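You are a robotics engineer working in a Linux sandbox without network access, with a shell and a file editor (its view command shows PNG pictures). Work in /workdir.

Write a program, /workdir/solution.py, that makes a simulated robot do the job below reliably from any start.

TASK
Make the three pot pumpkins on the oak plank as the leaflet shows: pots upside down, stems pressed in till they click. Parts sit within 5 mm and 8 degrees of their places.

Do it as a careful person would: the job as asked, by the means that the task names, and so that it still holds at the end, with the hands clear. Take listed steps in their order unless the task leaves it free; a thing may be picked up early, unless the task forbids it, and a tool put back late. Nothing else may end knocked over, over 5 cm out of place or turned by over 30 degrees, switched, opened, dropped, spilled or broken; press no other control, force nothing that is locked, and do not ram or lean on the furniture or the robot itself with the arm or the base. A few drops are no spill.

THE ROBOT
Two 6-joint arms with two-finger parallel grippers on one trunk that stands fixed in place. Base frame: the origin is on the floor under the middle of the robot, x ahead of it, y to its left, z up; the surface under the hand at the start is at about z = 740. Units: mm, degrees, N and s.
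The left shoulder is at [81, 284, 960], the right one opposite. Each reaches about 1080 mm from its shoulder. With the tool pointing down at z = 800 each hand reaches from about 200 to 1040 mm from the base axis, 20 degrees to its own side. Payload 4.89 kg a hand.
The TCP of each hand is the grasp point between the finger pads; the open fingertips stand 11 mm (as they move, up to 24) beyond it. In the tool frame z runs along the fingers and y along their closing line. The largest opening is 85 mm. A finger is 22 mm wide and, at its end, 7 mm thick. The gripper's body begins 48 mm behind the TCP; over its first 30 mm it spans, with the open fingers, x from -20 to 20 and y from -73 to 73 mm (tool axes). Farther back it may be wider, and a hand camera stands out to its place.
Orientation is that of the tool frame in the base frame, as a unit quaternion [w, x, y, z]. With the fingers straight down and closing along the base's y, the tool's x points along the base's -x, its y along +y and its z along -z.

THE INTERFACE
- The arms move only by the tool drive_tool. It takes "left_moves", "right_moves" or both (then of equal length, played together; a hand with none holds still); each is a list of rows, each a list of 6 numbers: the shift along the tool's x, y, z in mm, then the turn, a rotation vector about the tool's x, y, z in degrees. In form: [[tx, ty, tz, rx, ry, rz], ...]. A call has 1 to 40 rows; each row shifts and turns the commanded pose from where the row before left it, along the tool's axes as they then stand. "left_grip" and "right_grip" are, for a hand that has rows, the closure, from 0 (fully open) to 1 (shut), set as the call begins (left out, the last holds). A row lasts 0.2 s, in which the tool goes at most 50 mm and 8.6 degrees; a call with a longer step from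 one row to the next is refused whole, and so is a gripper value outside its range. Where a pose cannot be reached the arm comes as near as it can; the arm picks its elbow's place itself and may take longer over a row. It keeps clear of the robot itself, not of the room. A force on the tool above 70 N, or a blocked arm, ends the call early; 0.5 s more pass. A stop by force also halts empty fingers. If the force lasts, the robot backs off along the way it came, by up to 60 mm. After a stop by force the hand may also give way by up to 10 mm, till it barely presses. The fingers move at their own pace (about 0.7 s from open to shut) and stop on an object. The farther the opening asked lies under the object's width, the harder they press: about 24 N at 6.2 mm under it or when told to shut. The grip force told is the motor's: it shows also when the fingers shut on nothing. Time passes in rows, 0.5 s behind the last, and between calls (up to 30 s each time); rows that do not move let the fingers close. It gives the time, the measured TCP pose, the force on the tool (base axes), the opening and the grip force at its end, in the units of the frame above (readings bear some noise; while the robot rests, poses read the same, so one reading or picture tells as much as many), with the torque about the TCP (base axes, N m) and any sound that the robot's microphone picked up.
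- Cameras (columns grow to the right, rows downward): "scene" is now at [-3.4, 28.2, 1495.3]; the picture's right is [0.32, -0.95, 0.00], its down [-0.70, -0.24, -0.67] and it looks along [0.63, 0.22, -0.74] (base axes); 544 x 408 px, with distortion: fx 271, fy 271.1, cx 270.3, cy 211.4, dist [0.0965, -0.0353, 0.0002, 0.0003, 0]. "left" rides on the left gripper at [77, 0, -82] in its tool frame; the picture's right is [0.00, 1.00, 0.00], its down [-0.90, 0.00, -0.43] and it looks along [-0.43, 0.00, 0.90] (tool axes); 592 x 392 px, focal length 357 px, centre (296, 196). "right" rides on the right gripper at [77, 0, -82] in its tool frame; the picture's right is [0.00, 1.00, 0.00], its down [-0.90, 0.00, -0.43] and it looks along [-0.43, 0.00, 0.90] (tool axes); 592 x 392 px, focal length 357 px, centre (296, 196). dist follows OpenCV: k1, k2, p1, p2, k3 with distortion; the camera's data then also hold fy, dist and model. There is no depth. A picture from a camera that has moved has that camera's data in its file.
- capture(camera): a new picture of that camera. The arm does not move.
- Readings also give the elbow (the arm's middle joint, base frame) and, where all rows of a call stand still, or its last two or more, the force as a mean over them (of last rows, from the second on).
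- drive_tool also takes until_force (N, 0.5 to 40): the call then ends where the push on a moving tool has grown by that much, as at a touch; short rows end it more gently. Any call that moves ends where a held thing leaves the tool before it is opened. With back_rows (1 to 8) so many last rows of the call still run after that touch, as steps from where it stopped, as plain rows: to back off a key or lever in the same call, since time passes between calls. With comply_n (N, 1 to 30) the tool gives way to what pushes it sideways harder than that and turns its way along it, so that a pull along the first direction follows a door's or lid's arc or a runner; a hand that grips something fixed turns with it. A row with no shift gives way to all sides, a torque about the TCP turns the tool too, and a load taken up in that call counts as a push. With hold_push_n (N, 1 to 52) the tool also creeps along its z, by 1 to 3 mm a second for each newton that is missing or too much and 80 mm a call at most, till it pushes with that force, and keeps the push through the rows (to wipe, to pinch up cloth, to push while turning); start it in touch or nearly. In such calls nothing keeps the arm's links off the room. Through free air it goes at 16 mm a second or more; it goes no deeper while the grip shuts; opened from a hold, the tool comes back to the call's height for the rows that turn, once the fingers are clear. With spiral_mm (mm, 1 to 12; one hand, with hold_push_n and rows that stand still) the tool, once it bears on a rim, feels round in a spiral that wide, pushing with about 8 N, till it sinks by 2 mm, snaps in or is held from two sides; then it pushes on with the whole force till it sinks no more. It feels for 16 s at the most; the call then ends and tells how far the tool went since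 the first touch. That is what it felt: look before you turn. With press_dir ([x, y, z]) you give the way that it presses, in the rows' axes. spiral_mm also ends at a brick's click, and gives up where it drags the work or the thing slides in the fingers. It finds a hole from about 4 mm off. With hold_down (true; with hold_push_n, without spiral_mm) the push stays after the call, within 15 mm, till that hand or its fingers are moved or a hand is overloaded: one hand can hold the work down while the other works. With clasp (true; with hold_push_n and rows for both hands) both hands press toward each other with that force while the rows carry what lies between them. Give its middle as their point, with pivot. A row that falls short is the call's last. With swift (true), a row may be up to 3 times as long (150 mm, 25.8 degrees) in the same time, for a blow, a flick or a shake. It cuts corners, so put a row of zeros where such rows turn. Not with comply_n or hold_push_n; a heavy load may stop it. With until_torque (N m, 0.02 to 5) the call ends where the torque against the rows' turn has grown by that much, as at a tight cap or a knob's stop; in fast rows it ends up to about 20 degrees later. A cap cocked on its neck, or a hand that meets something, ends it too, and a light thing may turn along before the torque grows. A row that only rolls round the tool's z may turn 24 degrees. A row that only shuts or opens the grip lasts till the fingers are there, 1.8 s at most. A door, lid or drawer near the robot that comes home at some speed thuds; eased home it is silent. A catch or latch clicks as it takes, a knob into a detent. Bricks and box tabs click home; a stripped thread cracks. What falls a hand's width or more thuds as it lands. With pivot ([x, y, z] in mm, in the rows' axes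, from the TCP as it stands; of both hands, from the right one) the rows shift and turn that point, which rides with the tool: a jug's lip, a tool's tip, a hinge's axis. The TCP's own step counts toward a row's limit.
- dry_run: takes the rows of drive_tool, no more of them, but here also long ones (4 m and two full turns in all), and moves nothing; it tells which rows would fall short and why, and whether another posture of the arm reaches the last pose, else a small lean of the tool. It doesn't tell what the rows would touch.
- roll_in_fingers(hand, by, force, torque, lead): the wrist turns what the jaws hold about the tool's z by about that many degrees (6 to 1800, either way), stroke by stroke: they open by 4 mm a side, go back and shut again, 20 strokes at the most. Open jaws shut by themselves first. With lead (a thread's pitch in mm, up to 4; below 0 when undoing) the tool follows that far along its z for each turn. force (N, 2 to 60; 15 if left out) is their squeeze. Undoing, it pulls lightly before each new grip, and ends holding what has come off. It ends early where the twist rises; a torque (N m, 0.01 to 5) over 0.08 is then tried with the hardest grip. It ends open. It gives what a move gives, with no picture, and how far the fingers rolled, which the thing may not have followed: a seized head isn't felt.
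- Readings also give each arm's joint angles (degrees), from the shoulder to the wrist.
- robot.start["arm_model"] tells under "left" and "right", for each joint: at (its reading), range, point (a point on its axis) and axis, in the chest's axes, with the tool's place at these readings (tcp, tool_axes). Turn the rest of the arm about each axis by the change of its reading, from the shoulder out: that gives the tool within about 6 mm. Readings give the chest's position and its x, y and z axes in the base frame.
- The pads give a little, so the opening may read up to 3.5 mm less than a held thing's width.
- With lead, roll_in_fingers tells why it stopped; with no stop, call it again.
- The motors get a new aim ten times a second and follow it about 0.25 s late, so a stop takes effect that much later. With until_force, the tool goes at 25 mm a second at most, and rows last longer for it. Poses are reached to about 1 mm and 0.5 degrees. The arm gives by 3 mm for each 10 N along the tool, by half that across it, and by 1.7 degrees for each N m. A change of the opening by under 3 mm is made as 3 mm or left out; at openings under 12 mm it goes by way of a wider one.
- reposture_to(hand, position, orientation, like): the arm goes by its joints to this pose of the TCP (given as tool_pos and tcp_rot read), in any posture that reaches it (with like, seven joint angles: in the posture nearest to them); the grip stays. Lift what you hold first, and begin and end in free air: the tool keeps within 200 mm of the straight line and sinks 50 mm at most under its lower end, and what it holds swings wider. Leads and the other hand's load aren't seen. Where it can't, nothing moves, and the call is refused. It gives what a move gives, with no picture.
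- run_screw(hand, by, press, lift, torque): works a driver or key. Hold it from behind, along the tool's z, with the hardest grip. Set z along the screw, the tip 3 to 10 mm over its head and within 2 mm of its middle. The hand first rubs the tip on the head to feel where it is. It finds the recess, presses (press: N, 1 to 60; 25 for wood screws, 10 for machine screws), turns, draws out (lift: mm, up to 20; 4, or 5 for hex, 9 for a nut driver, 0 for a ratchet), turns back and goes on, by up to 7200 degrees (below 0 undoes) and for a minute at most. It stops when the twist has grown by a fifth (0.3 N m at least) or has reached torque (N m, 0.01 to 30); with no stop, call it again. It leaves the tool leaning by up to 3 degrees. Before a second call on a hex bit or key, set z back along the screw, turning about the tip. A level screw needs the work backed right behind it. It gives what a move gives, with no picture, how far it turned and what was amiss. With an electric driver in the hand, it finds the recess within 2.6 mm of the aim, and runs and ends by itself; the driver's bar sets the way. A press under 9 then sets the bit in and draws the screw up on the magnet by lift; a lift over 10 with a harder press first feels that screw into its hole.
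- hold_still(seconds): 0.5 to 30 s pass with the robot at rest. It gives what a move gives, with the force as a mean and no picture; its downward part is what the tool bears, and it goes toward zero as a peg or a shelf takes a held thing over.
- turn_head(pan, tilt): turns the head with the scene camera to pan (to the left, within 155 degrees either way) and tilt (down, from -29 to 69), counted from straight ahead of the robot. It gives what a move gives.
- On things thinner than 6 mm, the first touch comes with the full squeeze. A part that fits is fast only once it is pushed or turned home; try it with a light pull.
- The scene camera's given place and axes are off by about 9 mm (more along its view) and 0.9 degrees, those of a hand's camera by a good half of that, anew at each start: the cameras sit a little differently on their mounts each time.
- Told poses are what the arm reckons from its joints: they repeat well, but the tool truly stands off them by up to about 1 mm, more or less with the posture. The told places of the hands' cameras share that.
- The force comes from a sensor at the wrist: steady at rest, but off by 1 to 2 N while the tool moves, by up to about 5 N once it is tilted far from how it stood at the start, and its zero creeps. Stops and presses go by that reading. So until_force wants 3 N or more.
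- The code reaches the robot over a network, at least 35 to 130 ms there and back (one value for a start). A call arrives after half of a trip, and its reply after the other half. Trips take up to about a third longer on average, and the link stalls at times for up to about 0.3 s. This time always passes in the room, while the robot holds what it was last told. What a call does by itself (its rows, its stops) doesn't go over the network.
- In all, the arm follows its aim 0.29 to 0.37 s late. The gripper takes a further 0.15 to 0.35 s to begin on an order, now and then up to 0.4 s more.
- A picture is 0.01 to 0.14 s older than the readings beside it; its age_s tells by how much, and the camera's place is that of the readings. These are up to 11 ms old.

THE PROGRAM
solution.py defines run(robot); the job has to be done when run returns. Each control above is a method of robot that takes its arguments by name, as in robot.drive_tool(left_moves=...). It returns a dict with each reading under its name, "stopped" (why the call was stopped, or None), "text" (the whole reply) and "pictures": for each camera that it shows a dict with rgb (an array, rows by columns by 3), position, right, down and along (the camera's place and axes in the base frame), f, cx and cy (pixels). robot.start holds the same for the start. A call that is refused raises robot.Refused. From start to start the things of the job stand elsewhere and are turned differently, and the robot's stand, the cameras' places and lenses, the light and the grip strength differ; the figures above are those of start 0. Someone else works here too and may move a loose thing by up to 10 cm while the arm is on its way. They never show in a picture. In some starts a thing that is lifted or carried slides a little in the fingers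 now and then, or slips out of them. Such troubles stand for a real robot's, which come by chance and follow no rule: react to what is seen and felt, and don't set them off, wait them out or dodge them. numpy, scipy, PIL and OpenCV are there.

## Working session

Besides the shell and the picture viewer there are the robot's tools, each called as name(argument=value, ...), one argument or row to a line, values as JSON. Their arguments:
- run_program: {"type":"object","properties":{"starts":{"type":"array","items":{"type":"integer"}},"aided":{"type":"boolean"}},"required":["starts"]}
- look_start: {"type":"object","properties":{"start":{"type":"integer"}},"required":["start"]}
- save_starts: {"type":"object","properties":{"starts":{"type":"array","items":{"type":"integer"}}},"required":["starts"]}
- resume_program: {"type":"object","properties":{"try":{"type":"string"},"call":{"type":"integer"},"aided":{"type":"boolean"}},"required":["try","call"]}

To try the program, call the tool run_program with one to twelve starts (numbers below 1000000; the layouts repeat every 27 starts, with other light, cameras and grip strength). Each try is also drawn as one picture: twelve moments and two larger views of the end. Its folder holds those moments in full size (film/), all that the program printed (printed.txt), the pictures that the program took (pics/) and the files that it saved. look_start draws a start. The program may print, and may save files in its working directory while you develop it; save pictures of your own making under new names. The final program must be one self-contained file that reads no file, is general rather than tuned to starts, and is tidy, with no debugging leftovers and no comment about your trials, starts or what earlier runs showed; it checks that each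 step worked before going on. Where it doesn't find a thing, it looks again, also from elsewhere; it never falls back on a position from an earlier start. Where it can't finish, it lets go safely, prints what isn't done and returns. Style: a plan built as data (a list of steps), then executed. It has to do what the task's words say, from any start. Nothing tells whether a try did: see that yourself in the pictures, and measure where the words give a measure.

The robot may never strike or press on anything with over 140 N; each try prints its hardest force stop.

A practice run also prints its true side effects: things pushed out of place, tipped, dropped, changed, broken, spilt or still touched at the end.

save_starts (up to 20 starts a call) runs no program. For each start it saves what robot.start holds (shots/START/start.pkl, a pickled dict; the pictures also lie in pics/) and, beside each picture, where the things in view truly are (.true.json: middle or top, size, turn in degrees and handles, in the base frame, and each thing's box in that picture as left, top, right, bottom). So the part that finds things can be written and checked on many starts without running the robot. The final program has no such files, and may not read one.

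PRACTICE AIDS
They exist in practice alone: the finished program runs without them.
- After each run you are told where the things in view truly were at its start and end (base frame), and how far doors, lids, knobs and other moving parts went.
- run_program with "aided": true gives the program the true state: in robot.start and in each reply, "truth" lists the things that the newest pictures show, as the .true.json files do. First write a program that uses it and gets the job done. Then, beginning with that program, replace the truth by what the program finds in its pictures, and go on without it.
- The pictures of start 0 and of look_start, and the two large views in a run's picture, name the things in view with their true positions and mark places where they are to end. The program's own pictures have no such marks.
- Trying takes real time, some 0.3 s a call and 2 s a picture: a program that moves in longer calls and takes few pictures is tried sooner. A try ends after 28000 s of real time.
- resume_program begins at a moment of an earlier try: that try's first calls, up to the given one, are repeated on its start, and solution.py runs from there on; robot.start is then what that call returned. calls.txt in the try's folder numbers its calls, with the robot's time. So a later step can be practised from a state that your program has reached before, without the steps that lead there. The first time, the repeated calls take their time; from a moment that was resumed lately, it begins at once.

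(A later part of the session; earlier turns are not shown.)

View /workdir/runs/029_start156/film.png

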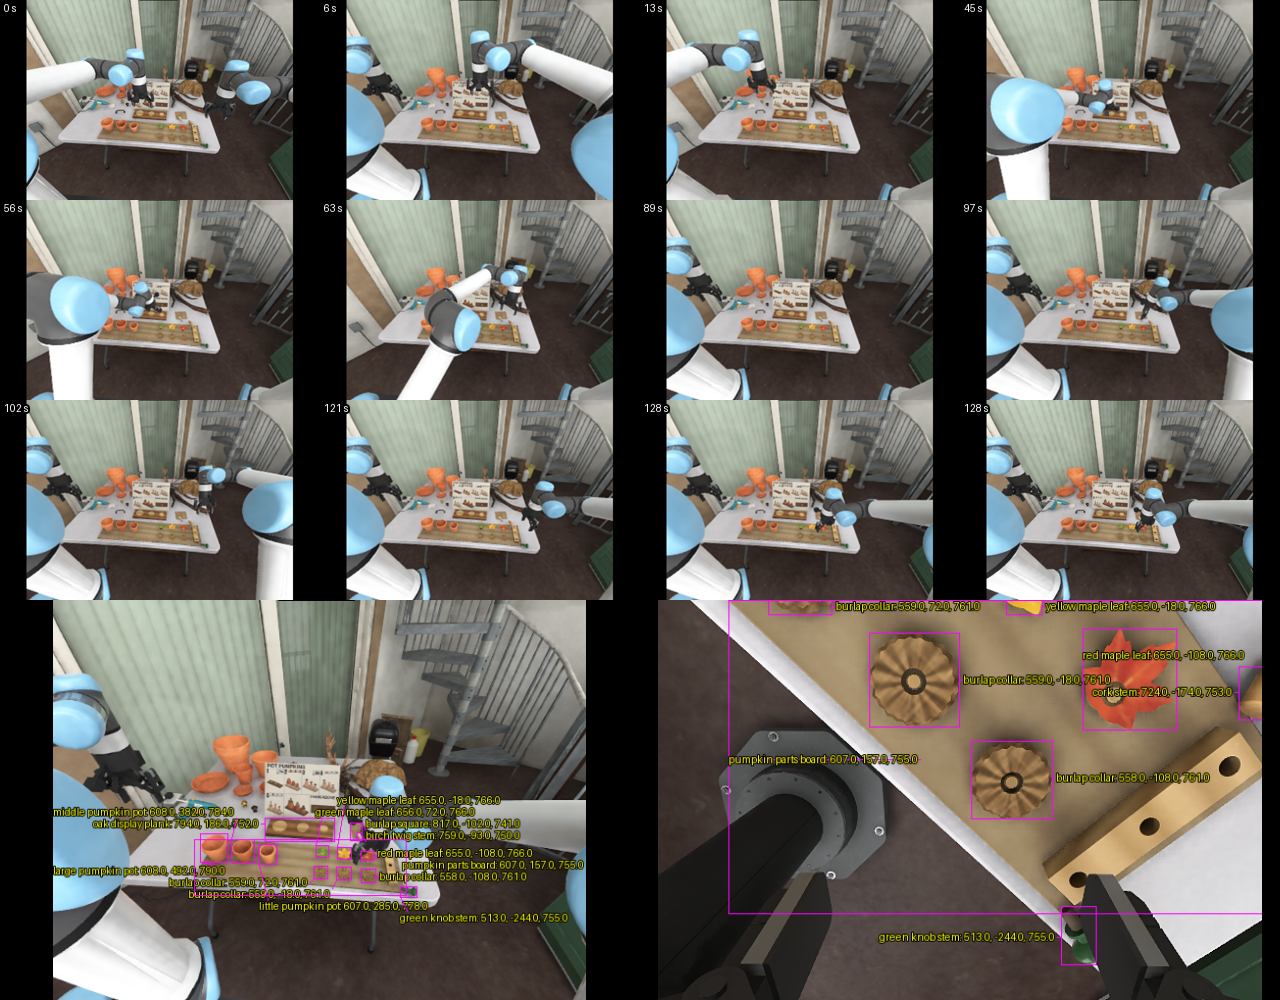

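```bash
cd /workdir && ls -l --time-style=full-iso runs/029_start156/pics runs/029_start156 | awk '{print $5,$7,$9}'; cat runs/029_start156/calls.txt; ls -l --time-style=full-iso runs/029_start157/pics | awk '{print $5,$7,$9}' | head -60; free -m; cat dev/lib3.py
```

```text
  
  
764 00:00:00.000000000 calls.txt
4096 07:15:14.940846519 film
1604005 00:00:00.000000000 film.png
4096 07:14:55.232428778 pics
0 07:10:03.956314540 printed.txt
92274 07:10:03.366528620 solution.py
  
  
  
193 00:00:00.000000000 000_left.json
377548 00:00:00.000000000 000_left.png
192 00:00:00.000000000 000_right.json
292437 00:00:00.000000000 000_right.png
265 00:00:00.000000000 000_scene.json
340745 00:00:00.000000000 000_scene.png
190 00:00:00.000000000 004_right.json
336093 00:00:00.000000000 004_right.png
192 00:00:00.000000000 008_left.json
391599 00:00:00.000000000 008_left.png
192 00:00:00.000000000 011_left.json
352989 00:00:00.000000000 011_left.png
196 00:00:00.000000000 013_left.json
372158 00:00:00.000000000 013_left.png
194 00:00:00.000000000 016_left.json
369302 00:00:00.000000000 016_left.png
195 00:00:00.000000000 018_left.json
387932 00:00:00.000000000 018_left.png
199 00:00:00.000000000 021_left.json
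373817 00:00:00.000000000 021_left.png
197 00:00:00.000000000 023_left.json
379971 00:00:00.000000000 023_left.png
195 00:00:00.000000000 026_left.json
384654 00:00:00.000000000 026_left.png
199 00:00:00.000000000 028_left.json
383182 00:00:00.000000000 028_left.png
189 00:00:00.000000000 032_right.json
298445 00:00:00.000000000 032_right.png
195 00:00:00.000000000 035_right.json
328955 00:00:00.000000000 035_right.png
191 00:00:00.000000000 037_right.json
312925 00:00:00.000000000 037_right.png
194 00:00:00.000000000 040_right.json
293731 00:00:00.000000000 040_right.png
200 00:00:00.000000000 042_right.json
301839 00:00:00.000000000 042_right.png
196 00:00:00.000000000 045_right.json
298305 00:00:00.000000000 045_right.png
198 00:00:00.000000000 047_right.json
298223 00:00:00.000000000 047_right.png
199 00:00:00.000000000 051_right.json
304054 00:00:00.000000000 051_right.png
1 3.0 s drive_tool
2 5.7 s drive_tool
3 5.9 s capture
4 10.2 s drive_tool
5 12.7 s drive_tool
6 12.8 s capture
7 39.2 s drive_tool
8 39.3 s capture
9 42.4 s drive_tool
10 42.5 s capture
11 45.2 s drive_tool
12 45.3 s capture
13 48.5 s drive_tool
14 48.7 s capture
15 55.5 s drive_tool
16 55.6 s capture
17 58.8 s drive_tool
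18 58.9 s capture
19 63.0 s drive_tool
20 63.1 s capture
21 66.7 s drive_tool
22 66.8 s capture
23 89.1 s drive_tool
24 93.0 s drive_tool
25 93.1 s capture
26 96.6 s drive_tool
27 96.7 s capture
28 99.9 s drive_tool
29 100.0 s capture
30 102.4 s drive_tool
31 102.5 s capture
32 107.5 s drive_tool
33 107.7 s capture
34 114.9 s drive_tool
35 115.1 s capture
36 120.9 s drive_tool
37 121.0 s capture
38 128.3 s drive_tool
39 128.4 s capture
  
195 00:00:00.000000000 000_left.json
318639 00:00:00.000000000 000_left.png
196 00:00:00.000000000 000_right.json
354547 00:00:00.000000000 000_right.png
271 00:00:00.000000000 000_scene.json
331277 00:00:00.000000000 000_scene.png
193 00:00:00.000000000 003_right.json
368825 00:00:00.000000000 003_right.png
193 00:00:00.000000000 008_left.json
329142 00:00:00.000000000 008_left.png
192 00:00:00.000000000 011_left.json
295445 00:00:00.000000000 011_left.png
197 00:00:00.000000000 013_left.json
322882 00:00:00.000000000 013_left.png
194 00:00:00.000000000 016_left.json
316605 00:00:00.000000000 016_left.png
196 00:00:00.000000000 018_left.json
334200 00:00:00.000000000 018_left.png
197 00:00:00.000000000 021_left.json
321703 00:00:00.000000000 021_left.png
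196 00:00:00.000000000 023_left.json
328110 00:00:00.000000000 023_left.png
196 00:00:00.000000000 026_left.json
331317 00:00:00.000000000 026_left.png
200 00:00:00.000000000 028_left.json
323194 00:00:00.000000000 028_left.png
191 00:00:00.000000000 032_right.json
362183 00:00:00.000000000 032_right.png
197 00:00:00.000000000 035_right.json
374766 00:00:00.000000000 035_right.png
192 00:00:00.000000000 037_right.json
367353 00:00:00.000000000 037_right.png
197 00:00:00.000000000 040_right.json
359457 00:00:00.000000000 040_right.png
201 00:00:00.000000000 043_right.json
358381 00:00:00.000000000 043_right.png
196 00:00:00.000000000 046_right.json
356908 00:00:00.000000000 046_right.png
198 00:00:00.000000000 049_right.json
360269 00:00:00.000000000 049_right.png
198 00:00:00.000000000 052_right.json
364477 00:00:00.000000000 052_right.png
198 00:00:00.000000000 056_left.json
351776 00:00:00.000000000 056_left.png
195 00:00:00.000000000 058_left.json
344675 00:00:00.000000000 058_left.png
194 00:00:00.000000000 061_left.json
301234 00:00:00.000000000 061_left.png
193 00:00:00.000000000 068_left.json
296739 00:00:00.000000000 068_left.png
200 00:00:00.000000000 070_left.json
286216 00:00:00.000000000 070_left.png
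196 00:00:00.000000000 078_left.json
309762 00:00:00.000000000 078_left.png
195 00:00:00.000000000 080_left.json
302610 00:00:00.000000000 080_left.png
197 00:00:00.000000000 082_left.json
302070 00:00:00.000000000 082_left.png
198 00:00:00.000000000 089_left.json
               total        used        free      shared  buff/cache   available
Mem:            3984         445        2736          13        1065        3539
Swap:              0           0           0
# load a try of the final build from its pictures
exec(open('/workdir/dev/lib2.py').read())
import sys,json; sys.path.insert(0,'/workdir/dev'); from pm import pics
def note(*a): pass
def note_fit(*a): pass
def show(w,t,r):
    c=apply(r.pose,t.shape.box.mean(0)); print(f"{w} m={r.merit:.2f} e={r.edges:.2f} n={r.points} o={r.pose[:3,3].round(1)} tilt {angle(r.pose[:3,2],Z):.1f} yaw {heading(r.pose[:,0]):.1f}",flush=True)
class Try:
    def __init__(s,run,st):
        s.d=f'runs/{run}_start{st}'; s.p={c:f for c,t,f in pics(s.d)}
        class R: start=pickle.load(open(f'shots/{st%27}/start.pkl','rb'))
        s.b=Bench(R); s.arms={a.name:a for a in s.b.arms}
        cs=sorted(s.p); V=[s.view(c) for c in cs[:18]]
        f=s.d+'/state.pkl'
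        if os.path.exists(f):
            o=pickle.load(open(f,'rb'))
            for h in s.arms: s.arms[h].correction=o['c'][h]
            s.b.board.pose,s.b.plank.pose=o['board'],o['plank']; s.b.fence(); return
        b=s.b; b.board.pose,b.plank.pose=(b.search(t,V[:2]).pose for t in (b.board,b.plank)); b.fence()
        for h,a in s.arms.items(): print('calib',h,calibrate(a,[v for v in V[2:] if v.arm is a]),untwist(a.correction))
        b.find=lambda t: None; b.take_stock(V[2:])
        pickle.dump(dict(c={h:a.correction for h,a in s.arms.items()},board=b.board.pose,plank=b.plank.pose),open(f,'wb'))
        for t in b.things.values():
            if t.kind.grasps: t.pose=None
    def view(s,c,gap=85):
        f=s.p[c]; p=json.load(open(f[:-3]+'json')); p['rgb']=np.array(Image.open(f).convert('RGB')); h=f[:-4].split('_')[-1]; a=s.arms[h]
        T=pose(p['position'],Rotation.from_matrix(np.array([p[k] for k in ('right','down','along')]).T).as_matrix())@inv(MOUNT)
        a.reading=dict(a.reading); settool(a,T); a.reading[h+'_finger_gap']=gap
        return View(p,a)
```

```bash
cd /workdir && sed -n 420,900p solution.py
```

```text
                     (25.2, 12.3), (24.8, 15.1), (28.3, 23.8), (20, 22.2), (18, 24), (9.6, 19.9), (9.2, 27.2),
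                     (7.6, 32.7), (5.2, 32.5), (0, 43.1)])
    outline = np.r_[half, half[-2:0:-1] * (-1, 1)]
    return Sheet([np.c_[outline, 0.1 + (outline / (28, 43)) ** 2 @ (1.84, 4.6)]], (7.3, 1.2), 0, 1.5)


RACK = Block((334.7, -75.5, BOARD_TOP), (365.3, 75.5, RACK_TOP), [(x, y, 6.5) for x, y, _ in RACK_SPOTS])
BOARD = Group([(Block((-390, -95, 0), (390, 95, BOARD_TOP), bevel=1.2), (0, 0, 0)), (RACK, (0, 0, 0))]
              + [(pedestal(14, spot[2], 5), spot) for spot in COLLAR_SPOTS]
              + [(pedestal(12, spot[2], 4), spot) for spot in LEAF_SPOTS])
PLANK = Group([(Block((-154.5, -52.5, 0), (154.5, 52.5, PLANK_TOP), bevel=0.2), (0, 0, 0))]
              + [(boss(radius), spot) for radius, spot in zip((35.7, 28.9, 22.1), BOSS_SPOTS)])

# top: the height at which the next part bears; period: the turn that makes no difference, 0 for any;
# rests: how the part can lie on a flat top; colours: points on it with the hue that they show;
# stands: the board's spots that hold it upright; lookalikes: moves after which it looks much the same;
# sure: the merit of a fit above which nothing else is taken for it.
SURE = 0.31
Kind = namedtuple("Kind", "shape top period grasps rests colours stands lookalikes sure",
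                  defaults=((), (np.eye(4),), SURE))


def grounded(shape, T):
    """The pose turned like T, with the shape's middle over the origin and its lowest point at z = 0."""
    points = apply(T, shape.skin(1.5))
    return shift(*-apply(T, shape.box.mean(0))[:2], -points[:, 2].min()) @ T


def lying(shape, pitch):
    return grounded(shape, turn(Y, 90 - pitch))


def pot(rim, band, shoulder, base, height, mouth, floor):
    shape = Lathe([(mouth, 0), (rim - 0.7, 0), (rim, 0.7), (rim - 0.8, band), (shoulder, band),
                   (base + 0.15, height - 0.8), (base - 0.7, height), (6.25, height), (6.25, height - 5.5),
                   (floor, height - 5.5)], (0, 3, 6, 7, 8))
    inward = unit((floor - mouth, 0, height - 5.5))
    chord = np.sqrt((mouth + band * inward[0] / inward[2]) ** 2 - (PAD_WIDTH / 2) ** 2)
    wall = np.array([(rim - 0.8 + chord) / 2, 0, band])
    grasps = jaws(wall + (11 - fingertip(10)) * inward, inward, np.cross(Y, inward), rim - 0.8 - chord, 16, 0)
    handy = [(0.56, 20, 0), (0.64, 20, 0.7), (0.72, 20, 1.8)]
    awkward = [(0.42, 10, AWKWARD), (0.6, 10, AWKWARD), (0.85, 10, AWKWARD + 1)]
    for tilt in range(0, 190, 10):
        along = turn(Y, -tilt)[:3, :3] @ -Z
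        for share, slack, cost in handy * (tilt <= 70) + awkward * (tilt <= 130):
            z = share * height
            width = 2 * np.interp(z, (band, height), (shoulder, base))
            lowest = z * Z + np.sin(np.radians(tilt)) * (12 * along + PAD_WIDTH / 2 * np.cross(along, Y))
            grasps += jaws(lowest - fingertip(width) * along, along, Y, width, slack, cost)
        if tilt >= 50 and 2 * rim < WIDEST - 5:
            grasps += jaws(band / 2 * Z + (12 - fingertip(2 * rim)) * along, along, Y, 2 * rim - 0.8, 12, AWKWARD)
    pitch = -np.degrees(np.arctan2(rim - 0.8 - base, height - 0.8 - band))
    return Kind(shape, height, 0, grasps, [shift(z=height) @ turn(X, 180), np.eye(4), lying(shape, pitch)],
                [("clay", shape.skin(14))])


def edge_pinches(start, end, tilt, dips, cost=0.0):
    """Grasps of a flat part between two points of its edge: deep, shallow, and grazing what it lies on."""
    middle = (start + end) / 2
    return [grasp for dip, extra in zip((*dips, middle[2] + 0.6), (0, 0.6, AWKWARD + abs(tilt) / 10))
            for grasp in pinches(middle, unit(end - start), tilt, norm(end - start), dip, cost + extra)]


def collar():
    shape = Sheet([pleats(14, 26.8, 1.6, 9), pleats(12, 24.4, 5.8, 1)], (7.6, 5.5), 1.5, 5.0)
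    grasps = [grasp for way in 26.6 * ring(12)[:6] for tilt in range(-50, 60, 10)
              for grasp in edge_pinches(1.6 * Z - way, 1.6 * Z + way, tilt, (6, 4))]
    return Kind(shape, 8.0, 180, grasps, [np.eye(4)], [("burlap", 17 * ring(24) + 5.5 * Z)], COLLAR_SPOTS)


def leaf(colour):
    lines = [((-28.3, 23.8, 3.3), (28.3, 23.8, 3.3), 0), ((0, -13.2, 2.4), (0, 43.1, 2.4), 1.5),
             ((-25.3, -5.3, 2), (25.3, -5.3, 2), AWKWARD)]
    lines += [((side * x, y, 2.5), (-side * 25.3, -5.3, 2.5), AWKWARD)
              for x, y in ((28.3, 23.8), (0, 43.1)) for side in (-1, 1)]
    grasps = [grasp for start, end, cost in lines for tilt in range(-55, 60, 5)
              for grasp in edge_pinches(np.array(start), np.array(end), tilt, (9, 6), cost)]
    blade = np.c_[[(0, 12), (0, 20), (0, 28), (8, 12), (16, 17), (13, 8), (13, -2), (17, -4)], np.full(8, 1.5)]
    return Kind(maple(), 2.5, 360, grasps, [np.eye(4)], [(colour, np.r_[blade, blade * (-1, 1, 1)])],
                RACK_SPOTS + COLLAR_SPOTS)


def blindness(grasp, middle, period):
    """The cost of a grasp in which the camera sees a stem end-on or, if its turn matters, not its knot at -x."""
    eye = unit(apply(grasp.tool, MOUNT[:3, 3]) - middle)
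    return 5 * max(1 - angle(eye, Z) / 20, 0) + (0.8 if period and eye[0] > -0.1 else 0)


def stem(shape, peg, colour, waist, radius, pitch, period=0):
    """waist: the height at which it is held, radius: its radius there."""
    middle, ends = shape.bent(np.array([waist * Z]))[0], shape.box[:, 2]
    grasps = []
    for way, tilt in itertools.product(ring(24 if period else 1), (0, 15, 30, 40, 50, 60, 75, 90)):
        along = np.sin(np.radians(tilt)) * way - np.cos(np.radians(tilt)) * Z
        low = np.radians(np.clip(tilt + pitch, 35, 90))
        clear = min(7, (radius - 1.8 - PAD_WIDTH / 2 * np.cos(low)) / np.sin(low))
        on_knot = 4 * (way[1] * along[2]) ** 2
        for depth, slack, cost in ((8, 16, 0), (clear, 16, 0.4), (clear, 6, 1.6), (min(clear, 2.5), 6, 3)):
            if tilt + pitch > 35 or depth == 8:
                grasps += jaws(middle + (depth - fingertip(2 * radius)) * along, along, np.cross(Z, way), 2 * radius,
                               slack, cost + on_knot)
    grasps = [grasp._replace(cost=grasp.cost + blindness(grasp, middle, period)) for grasp in grasps]
    for way, (depth, cost) in itertools.product(ring(12 if period else 1), ((4, 5), (0.5, 7))):
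        grasps += jaws(ends.mean() * Z + (depth - fingertip(np.ptp(ends))) * way, way, Z, np.ptp(ends), 10, cost)
    spine = shape.bent(np.linspace((19 if pitch else 5) * Z, (ends[1] - 5) * Z, 3))
    body = (spine[:, None] + 0.45 * radius * ring(4)).reshape(-1, 3)
    chord = np.diff(shape.bent(ends[:, None] * Z), axis=0)[0]
    rolls = [shift(*middle) @ turn(chord, roll) @ shift(*(slip * Z - middle))
             for roll in range(0, period or 1, 30) for slip in (0, -5, 5)]
    rests = [grounded(shape, turn(X, flip)) for flip in (0, 180)] + [lying(shape, pitch)]
    return Kind(shape, 0, period, grasps, rests,
                [(peg, np.linspace(-14 * Z, -5 * Z, 3)), (colour, body)], RACK_SPOTS, rolls)


TWIG = Twig(PEG + [(9.45, 0), (8.8, 13.8), (8.35, 27.6), (7.7, 41.4), (0, 41.4)], (1, 4, 7),
            [(0, 0, 0, 0, 0), (13.8, -0.2, 0, -0.06, -0.02), (27.6, 1.2, 0.1, -0.12, -0.04),
             (41.4, 3.85, 1.05, -0.18, -0.06)],
            (Lathe([(0, -8), (3.4, -8), (2.9, 0), (0, 0)], (2,)), shift(-8.2, 2.1, 33.3) @ turn(Z, 166) @ turn(Y, 43)))
CORK = Lathe(PEG + [(10.1, 0), (10.5, 0.5), (10.5, 35.5), (0, 35.5)], (1, 4, 6))
KNOB = Lathe(PEG + [(10.8, 0), (10.8, 2.9), (8.9, 4.4), (6.1, 7.1), (5.7, 13.5), (9.2, 17.2), (14.8, 20.3), (15.9, 25),
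                    (13.4, 28.2), (8.3, 32), (0, 34)], (1, 4))


def slab(shape, colour, top):
    (left, near, _), (right, far, _) = shape.box
    face = np.array([(x, y, top) for x in np.linspace(left + 15, right - 15, 14) for y in (near + 10, far - 10)])
    return Kind(shape, top, 360, [], [np.eye(4)], [(colour, face)], (), [shift(x) for x in (0, -12, 12)])


KINDS = {
    "board": slab(BOARD, "card", BOARD_TOP),
    "plank": slab(PLANK, "oak", PLANK_TOP),
    "large pot": pot(45.8, 18.7, 42.6, 27.8, 82, 40.2, 24),
    "middle pot": pot(38.8, 15.9, 35.4, 24, 70, 33.4, 19),
    "little pot": pot(31.8, 13, 28.4, 20.9, 58, 26.6, 16),
    **dict.fromkeys(("first collar", "second collar", "third collar"), collar()),
    "green leaf": leaf("green"),
    "yellow leaf": leaf("yellow"),
    "red leaf": leaf("red"),
    "birch stem": stem(TWIG, "beech", "bark", 19, 8.6, 0, period=360),
    "cork stem": stem(CORK, "beech", "cork", 17, 10.5, 0)._replace(sure=0.45),
    "knob stem": stem(KNOB, "walnut", "glaze", 23.5, 15.7, 12),
}

STOCK = dict(zip(list(KINDS)[2:], POT_SPOTS + COLLAR_SPOTS + LEAF_SPOTS))


# ------------------------------------------------------------------ vision

def sample(image, pixels):
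    flat = pixels.reshape(-1, 2).astype(np.float32)
    padded = np.r_[flat, np.zeros((-len(flat) % 1024, 2), np.float32)].reshape(-1, 1024, 2)
    values = cv2.remap(image, padded, None, cv2.INTER_LINEAR, borderMode=cv2.BORDER_REPLICATE)
    return values.reshape(-1, *image.shape[2:])[:len(flat)].reshape(pixels.shape[:-1] + image.shape[2:])


class View:
    """A picture of a hand camera, with the tool's pose and opening when it was taken.

    The white table in a camera's first picture tells that camera's colour cast.
    """
    EDGE_WEIGHTS = np.float32([[0.3, 0.5, 0.2], [0.9, -0.9, 0], [0.35, 0.35, -0.7]])

    def __init__(self, picture, arm):
        axes = Rotation.from_matrix(np.array([picture[k] for k in ("right", "down", "along")]).T)
        self.told = pose(picture["position"], axes.as_matrix())
        self.arm, self.tool, self.gap, self.rgb = arm, arm.tool, arm.gap, picture["rgb"]
        self.focal, self.centre = picture["f"], np.array([picture["cx"], picture["cy"]]) - 0.5
        smooth = cv2.GaussianBlur(np.float32(self.rgb), (0, 0), 0.7)
        self.channels = cv2.transform(smooth, self.EDGE_WEIGHTS)
        logs = np.log(smooth + 6)
        chroma, clipped = logs[..., :2] - logs[..., 1:], smooth > 248
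        if arm.cast is None:
            pale = ((smooth > 100) & ~clipped).all(-1) & (abs(chroma) < (0.22, 0.18)).all(-1)
            arm.cast = np.median(chroma[pale], 0) - 0.01
        chroma -= arm.cast
        missing = 0.25 * clipped[..., 0], np.clip(chroma[..., 1], 0, 0.2) * clipped[..., 1]
        self.tints = np.dstack([chroma, *missing]).astype(np.float32)

    @property
    def pose(self):
        return self.told @ self.arm.correction

    def project(self, points):
        local = apply(inv(self.pose), points)
        return local[..., :2] / np.maximum(local[..., 2:], 1) * self.focal + self.centre

    def rays(self, pixels):
        return unit(np.c_[(pixels - self.centre) / self.focal, np.ones(len(pixels))])

    def covers(self, pixels, border=4):
        return ((pixels > border) & (pixels < 2 * self.centre - border)).all(-1)

    def sees(self, points, solids=()):
        """Which points lie in the picture, hidden neither by the fingers nor by the solids."""
        seen = self.covers(self.project(points))
        eye = self.pose[:3, 3]
        way, length = unit(eye - points[seen]), norm(eye - points[seen], axis=1)[:, None]
        near_point = points[seen] + np.cumsum(np.linspace(1.2, 3.5, 50))[:, None, None] * way
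        near_lens = eye - np.minimum(np.linspace(50, 212, 55)[:, None, None], length) * way
        free = nearest(solids, np.r_[near_point, near_lens], 1.0).min(0, initial=np.inf) > -0.45
        hand = [(fingers(round(self.gap)), self.tool)]
        seen[seen] = free & (nearest(hand, near_lens[:31], 2.0).min(0, initial=np.inf) > 1.0)
        return seen

    def likeness(self, colour, pixels):
        """How much the pixels look like a colour, from 0 to 1; of a clipped red or green, some may be missing."""
        saturation, hue = COLOURS[colour]
        tints, axes = sample(self.tints, pixels), turn(Z, hue)[:2, :2]
        off = tints[..., :2] - saturation * axes[:, 0]
        off += np.clip(-off, 0, tints[..., 2:])
        return np.exp(-0.5 * ((off @ axes / (0.04 + 0.15 * saturation, 0.035 + 0.07 * saturation)) ** 2).sum(-1))

    def edge_maps(self, slack):
        """For eight directions, how clear an edge across it lies within slack pixels."""
        dx, dy = (cv2.Sobel(self.channels, cv2.CV_32F, *order) / 4 for order in ((1, 0), (0, 1)))
        light = cv2.blur(self.channels[..., 0], (7, 7)) + 30
        change = np.array([norm(x * dx + y * dy, axis=-1) / light for x, y, _ in np.float32(ring(16)[:8])])
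        change = np.maximum(change - np.roll(change, 4, 0), 0)
        return maximum_filter(change / (change + 0.07), (1, 2 * slack + 1, 2 * slack + 1))

    def outline(self, shape, T, solids, step):
        """Visible edge points of a posed shape, but for edges seen end-on; their pixels and their normals there."""
        points, ways = shape.edges(apply(inv(T), self.pose[:3, 3]), step)
        points, ways = apply(T, points), ways @ T[:3, :3].T
        across = norm(np.cross(ways, unit(points - self.pose[:3, 3])), axis=1)
        seen = self.sees(points, [(shape, T), *solids]) & (across > 0.2)
        points, ways = points[seen], ways[seen]
        pixels = self.project(points)
        return points, pixels, unit(self.project(points + ways * 0.1) - pixels)[:, ::-1] * (1, -1)

    def contrast(self, pixels, normals, reach):
        """Relative change of colour across edges, every half pixel within reach of them."""
        offsets = np.arange(-reach - 1, reach + 1.25, 0.5)
        lines = pixels[:, None] + offsets[:, None] * normals[:, None]
        aside = 1.2 * normals[:, None, ::-1] * (1, -1)
        colours = sum(sample(self.channels, lines + k * aside) for k in (-1, 0, 1)) / 3
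        change = norm(colours[:, 4:] - colours[:, :-4], axis=-1)
        light = cv2.blur(colours[:, 2:-2, 0], (13, 1))
        return offsets[2:-2], change, change / (light + 30)

    def match(self, pixels, normals, spread):
        """For each model edge the offset of the likeliest edge in the picture, and its strength."""
        offsets, change, relative = self.contrast(pixels, normals, int(2.5 * spread) + 2)
        left, middle, right = change[:, :-2], change[:, 1:-1], change[:, 2:]
        strength = relative[:, 1:-1] / (relative[:, 1:-1] + 0.07)
        merit = ((middle >= left) & (middle > right)) * strength * np.exp(-0.5 * (offsets[1:-1] / spread) ** 2)
        best = np.arange(len(pixels)), merit.argmax(1)
        fine = 0.25 * (right[best] - left[best]) / np.maximum(2 * middle[best] - left[best] - right[best], 1e-6)
        return offsets[1:-1][best[1]] + np.clip(fine, -0.25, 0.25), strength[best] * (merit[best] > 0.02)


# edges: how well the picture's edges bear the pose out, from 0 to 1; merit: the same with the colours counted in.
Fit = namedtuple("Fit", "pose edges merit points", defaults=(None, 0.0, 0.0, 0))


def weight(result):
    """How much of the pictures speaks for a fit."""
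    return result.merit * result.points


def fit(shape, guess, views, doubt, solids, frame, reach):
    """Moves a shape till its edges meet those in the views.

    doubt: how far (mm) and how turned (degrees) the guess may be along the axes of frame;
    reach: how many pixels off the edges are looked for at first.
    """
    middle = apply(guess, shape.box.mean(0))
    about = pose(middle, frame)
    step = float(np.clip(round(norm(np.ptp(shape.box, axis=0)) / 45), 1.5, 6))
    doubt, six, T = np.array(doubt, float), np.zeros(6), guess
    for spread in np.maximum(reach * 0.72 ** np.arange(8), 1.2):
        rows, gaps, strengths = [], [], []
        for view in views:
            points, pixels, normals = view.outline(shape, T, solids, step)
            if len(points) < 6:
                continue
            levers = points - apply(T, shape.box.mean(0))
            motions = [np.tile(axis, (len(points), 1)) for axis in frame.T]
            motions += [np.radians(np.cross(axis, levers)) for axis in frame.T]
            flows = (view.project(points + 0.1 * np.array(motions)) - pixels) / 0.1
            rows.append((flows * normals).sum(-1).T)
            gap, strength = view.match(pixels, normals, spread)
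            gaps.append(gap)
            strengths.append(strength)
        if not rows:
            return Fit(guess)
        J, gap, strength = np.vstack(rows), np.hstack(gaps), np.hstack(strengths)
        move = np.zeros(6)
        for _ in range(4):
            trust = 0.5 * strength ** 2 / (1 + ((gap - J @ move) / (0.6 * spread)) ** 2)
            information = J.T @ (trust[:, None] * J) + np.diag(doubt ** -2)
            move = np.linalg.solve(information, J.T @ (trust * gap) - six / doubt ** 2)
        six += move
        T = about @ twist(six) @ inv(about) @ guess
    edges = float(np.mean(strength * np.exp(-0.5 * (gap - J @ move) ** 2)))
    return Fit(T, edges, edges, len(gap))


def agreement(kind, T, views, solids=()):
    """How well the colours of a posed part are those in the views, from 0 to 1; an upright stem hides its peg."""
    shares = []
    for colour, points in kind.colours[-1:] if is_level(T, 15) else kind.colours:
        points, values = apply(T, points), []
        for view in views:
            in_front = points + 12 * unit(view.pose[:3, 3] - points)
            seen = view.sees(points, solids) & view.sees(in_front, [(kind.shape, T)])
            values += list(view.likeness(colour, view.project(points))[seen])
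        if values:
            shares.append(np.mean(values))
    return float(np.prod(shares) ** (1 / len(shares))) if shares else 0.0


def proposals(kind, view, floor, known):
    """Scored poses in which a part may be lying in a view.

    floor gives the height of the top under points; known holds the skins of things whose edges are explained.
    """
    size = norm(np.ptp(kind.shape.box, axis=0))
    step, spacing, eye = np.clip(size / 30, 3, 10), np.clip(round(size / 20), 3, 12), view.pose[:3, 3]
    ground = np.stack(np.meshgrid(*[np.arange(-600, 600, step)] * 2, [0]), -1).reshape(-1, 3) + (*eye[:2], TABLE)
    ground = ground[view.covers(view.project(ground)) & (norm(ground - eye, axis=1) < 1.9 * (eye[2] - TABLE))]
    ground[:, 2] = floor(ground)
    tiles = (view.project(ground) // 200) @ (1, 10)
    maps = view.edge_maps(int(np.ceil(0.6 * step * view.focal / (eye[2] - TABLE))))
    explained = np.zeros(maps.shape[1:], np.uint8)
    for skin in known:
        cv2.fillConvexPoly(explained, cv2.convexHull(np.int32(np.clip(view.project(skin), -2000, 2000))), 1)
    maps[:, explained > 0] *= 0.3
    found = []
    for rest in kind.rests:
        upright = isinstance(kind.shape, Lathe) and is_level(rest, 5)
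        for azimuth in [0] if upright else np.arange(0, 360, min(10, 230 * step / size)):
            T, hues = turn(Z, azimuth) @ rest, np.ones(len(ground))
            kept = np.arange(len(ground))
            for colour, points in kind.colours:
                pixels = view.project(ground[kept, None] + apply(T, points[::1 + len(points) // 15]))
                hues[kept] *= (view.likeness(colour, pixels) * view.covers(pixels)).mean(1) ** (1 / len(kind.colours))
                kept = kept[hues[kept] > 0.3]
            kept = kept[np.argsort(-hues[kept])[:800]]
            for tile in np.unique(tiles[kept]):
                here = kept[tiles[kept] == tile]
                points, ways = kind.shape.edges(apply(inv(T), eye - ground[here].mean(0)), spacing)
                points, ways = apply(T, points), ways @ T[:3, :3].T
                middle = ground[here].mean(0) + points
                along = view.project(middle + ways) - view.project(middle)
                bins = np.round(np.arctan2(along[:, 0], -along[:, 1]) * 8 / np.pi).astype(int) % 8
                pixels = view.project(ground[here, None] + points)
                inside = view.covers(pixels)
                column, row = np.moveaxis((pixels * inside[..., None] + 0.5).astype(int), -1, 0)
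                scores = ((maps[bins, row, column] * inside).mean(1)) * hues[here] ** 0.5
                found += [(scores[i], shift(*ground[here[i]]) @ T) for i in np.argsort(-scores)[:2]]
    return found


def calibrate(arm, views):
    """Finds how a camera truly sits on its hand: rays to one feature from two views have to meet."""
    sift, features, pairs = cv2.SIFT_create(contrastThreshold=0.015), [], []
    for view in views:
        grey = cv2.resize(cv2.cvtColor(view.rgb, cv2.COLOR_RGB2GRAY), None, fx=2, fy=2, interpolation=cv2.INTER_CUBIC)
        keys, looks = sift.detectAndCompute(grey, None)
        features.append((view.rays((cv2.KeyPoint_convert(keys) - 0.75) / 2), looks))
    for i, j in itertools.combinations(range(len(views)), 2):
        pairs += [(i, j, *features[i][0][best.queryIdx], *features[j][0][best.trainIdx])
                  for best, second in cv2.BFMatcher().knnMatch(features[i][1], features[j][1], k=2)
                  if best.distance < 0.75 * second.distance]
    pairs = np.reshape(pairs, (-1, 8))
    told = np.array([view.told for view in views])

    def meet(six):
        first, second = ((told @ twist(six))[pairs[:, k].astype(int)] for k in (0, 1))
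        a = np.einsum("nij,nj->ni", first[:, :3, :3], pairs[:, 2:5])
        b = np.einsum("nij,nj->ni", second[:, :3, :3], pairs[:, 5:8])
        across, between = np.cross(a, b), second[:, :3, 3] - first[:, :3, 3]
        sine = norm(across, axis=1) + 1e-9
        height = first[:, 2, 3] + a[:, 2] * (np.cross(between, b) * across).sum(1) / sine ** 2 - TABLE
        return (between * across).sum(1) / sine, (height > -20) & (height < 160) & (sine > 0.12)

    six = np.zeros(6)
    for limit in (12, 3, 1.5):
        misses, sound = meet(six)
        sound &= abs(misses) < limit
        if sound.sum() < 60:
            return False
        six = least_squares(lambda x: meet(x)[0][sound], six, loss="soft_l1", f_scale=0.3).x
    arm.correction = twist(six)
    return True


# ---------------------------------------------------------------- the arms

class Stuck(Exception):
    """Something cannot be found, reached or done."""


class Mishap(Exception):
    """Something went otherwise than planned; a fresh look and a new plan may mend it."""


def pointing(azimuth, tilt):
    """The tool pointing down, then tilted toward the azimuth; its camera is on the other side."""
    return turn(Z, azimuth) @ turn(Y, 180 - tilt)


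class Arm:
    """An arm with its kinematics, its commanded pose, its camera's correction and its load.

    balked: poses that it was sent to and did not reach.
    """

    def __init__(self, robot, name):
        self.robot, self.name, self.side = robot, name, 1 if name == "left" else -1
        model = robot.start["arm_model"][name]
        points, axes = np.array(model["point"]), np.array(model["axis"])
        self.base = points[0] + robot.start["chest position"]
        self.upper, self.fore = (norm(np.cross(points[b] - points[a], axes[1])) for a, b in ((1, 3), (3, 4)))
        self.offset = abs((points[6] - points[0]) @ axes[1])
        self.wrist = abs((points[6] - points[5]) @ axes[5])
        self.reach = abs((model["tcp"] - points[5]) @ axes[6])
        self.limits = np.delete(np.array(model["range"]), 2, 0)
        self.reading = robot.start
        self.aim = self.tool
        self.home = shift(500, 560 * self.side, 1120) @ pointing(0, 0)
        self.correction, self.balked = np.eye(4), []
        self.cast = self.held = self.handled = self.grip = self.grasp = None

    @property
    def tool(self):
        w, *vector = self.reading[self.name + "_tcp_rot"]
        return pose(self.reading[self.name + "_tool_pos"], Rotation.from_quat([*vector, w]).as_matrix())

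    @property
    def gap(self):
        return float(np.clip(self.reading[self.name + "_finger_gap"], 0, WIDEST))

    @property
    def force(self):
        return np.array(self.reading[self.name + "_contact_force"])

    @property
    def at_home(self):
        return norm(self.aim[:3, 3] - self.home[:3, 3]) < 5

    def is_at(self, tool):
        miss = untwist(inv(tool) @ self.tool)
        return norm(miss[:3]) < 4 and norm(miss[3:]) < 2

    def forward(self, joints):
        """Tool poses, and the elbow and the three wrist joints, for rows of joint angles."""
        q = np.radians(joints)[:, :, None]
        out = np.cos(q[:, 0]) * X - self.side * np.sin(q[:, 0]) * Y
        aside = self.side * np.cross(Z, out)
        forearm = q[:, 1] + q[:, 2]
        tilt = q[:, 3] - forearm
        ahead, down = np.cos(tilt) * out + np.sin(tilt) * Z, np.sin(tilt) * out - np.cos(tilt) * Z
        links = np.stack([self.upper * (np.sin(q[:, 1]) * out + np.cos(q[:, 1]) * Z),
                          self.fore * (np.sin(forearm) * out + np.cos(forearm) * Z),
                          -self.offset * aside, self.wrist * ahead], 1)
        places = self.base + np.cumsum(links, 1)
        z = np.sin(q[:, 4]) * down - np.cos(q[:, 4]) * aside
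        x = -np.cos(q[:, 5]) * ahead - self.side * np.sin(q[:, 5]) * np.cross(ahead, z)
        tools = np.tile(np.eye(4), (len(q), 1, 1))
        tools[:, :3] = np.stack([x, np.cross(z, x), z, places[:, 3] + self.reach * z], -1)
        return tools, places

    def inverse(self, tools):
        """Joint angles, elbow up, for tool poses; NaN out of reach."""
        x, z = tools[:, :3, 0], tools[:, :3, 2]
        wrist = tools[:, :3, 3] - self.reach * z - self.base
        with np.errstate(invalid="ignore"):
            pan = np.arctan2(wrist[:, 1], wrist[:, 0]) + self.side * np.arcsin(self.offset / norm(wrist[:, :2], axis=1))
            out = np.c_[np.cos(pan), np.sin(pan), 0 * pan]
            tilt = np.arctan2((z * out).sum(1), -z[:, 2])
            ahead = np.cos(tilt)[:, None] * out + np.sin(tilt)[:, None] * Z
            r, h = (wrist * out).sum(1) - self.wrist * np.cos(tilt), wrist[:, 2] - self.wrist * np.sin(tilt)
            elbow = np.arccos((r * r + h * h - self.upper ** 2 - self.fore ** 2) / (2 * self.upper * self.fore))
            lift = np.arctan2(r, h) - np.arctan2(self.fore * np.sin(elbow), self.upper + self.fore * np.cos(elbow))
            yaw = np.arccos(-self.side * (z * np.cross(Z, out)).sum(1))
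        roll = np.arctan2(-self.side * (x * np.cross(ahead, z)).sum(1), -(x * ahead).sum(1))
        return np.degrees(np.c_[-self.side * pan, lift, elbow, tilt + lift + elbow, yaw, roll])
```

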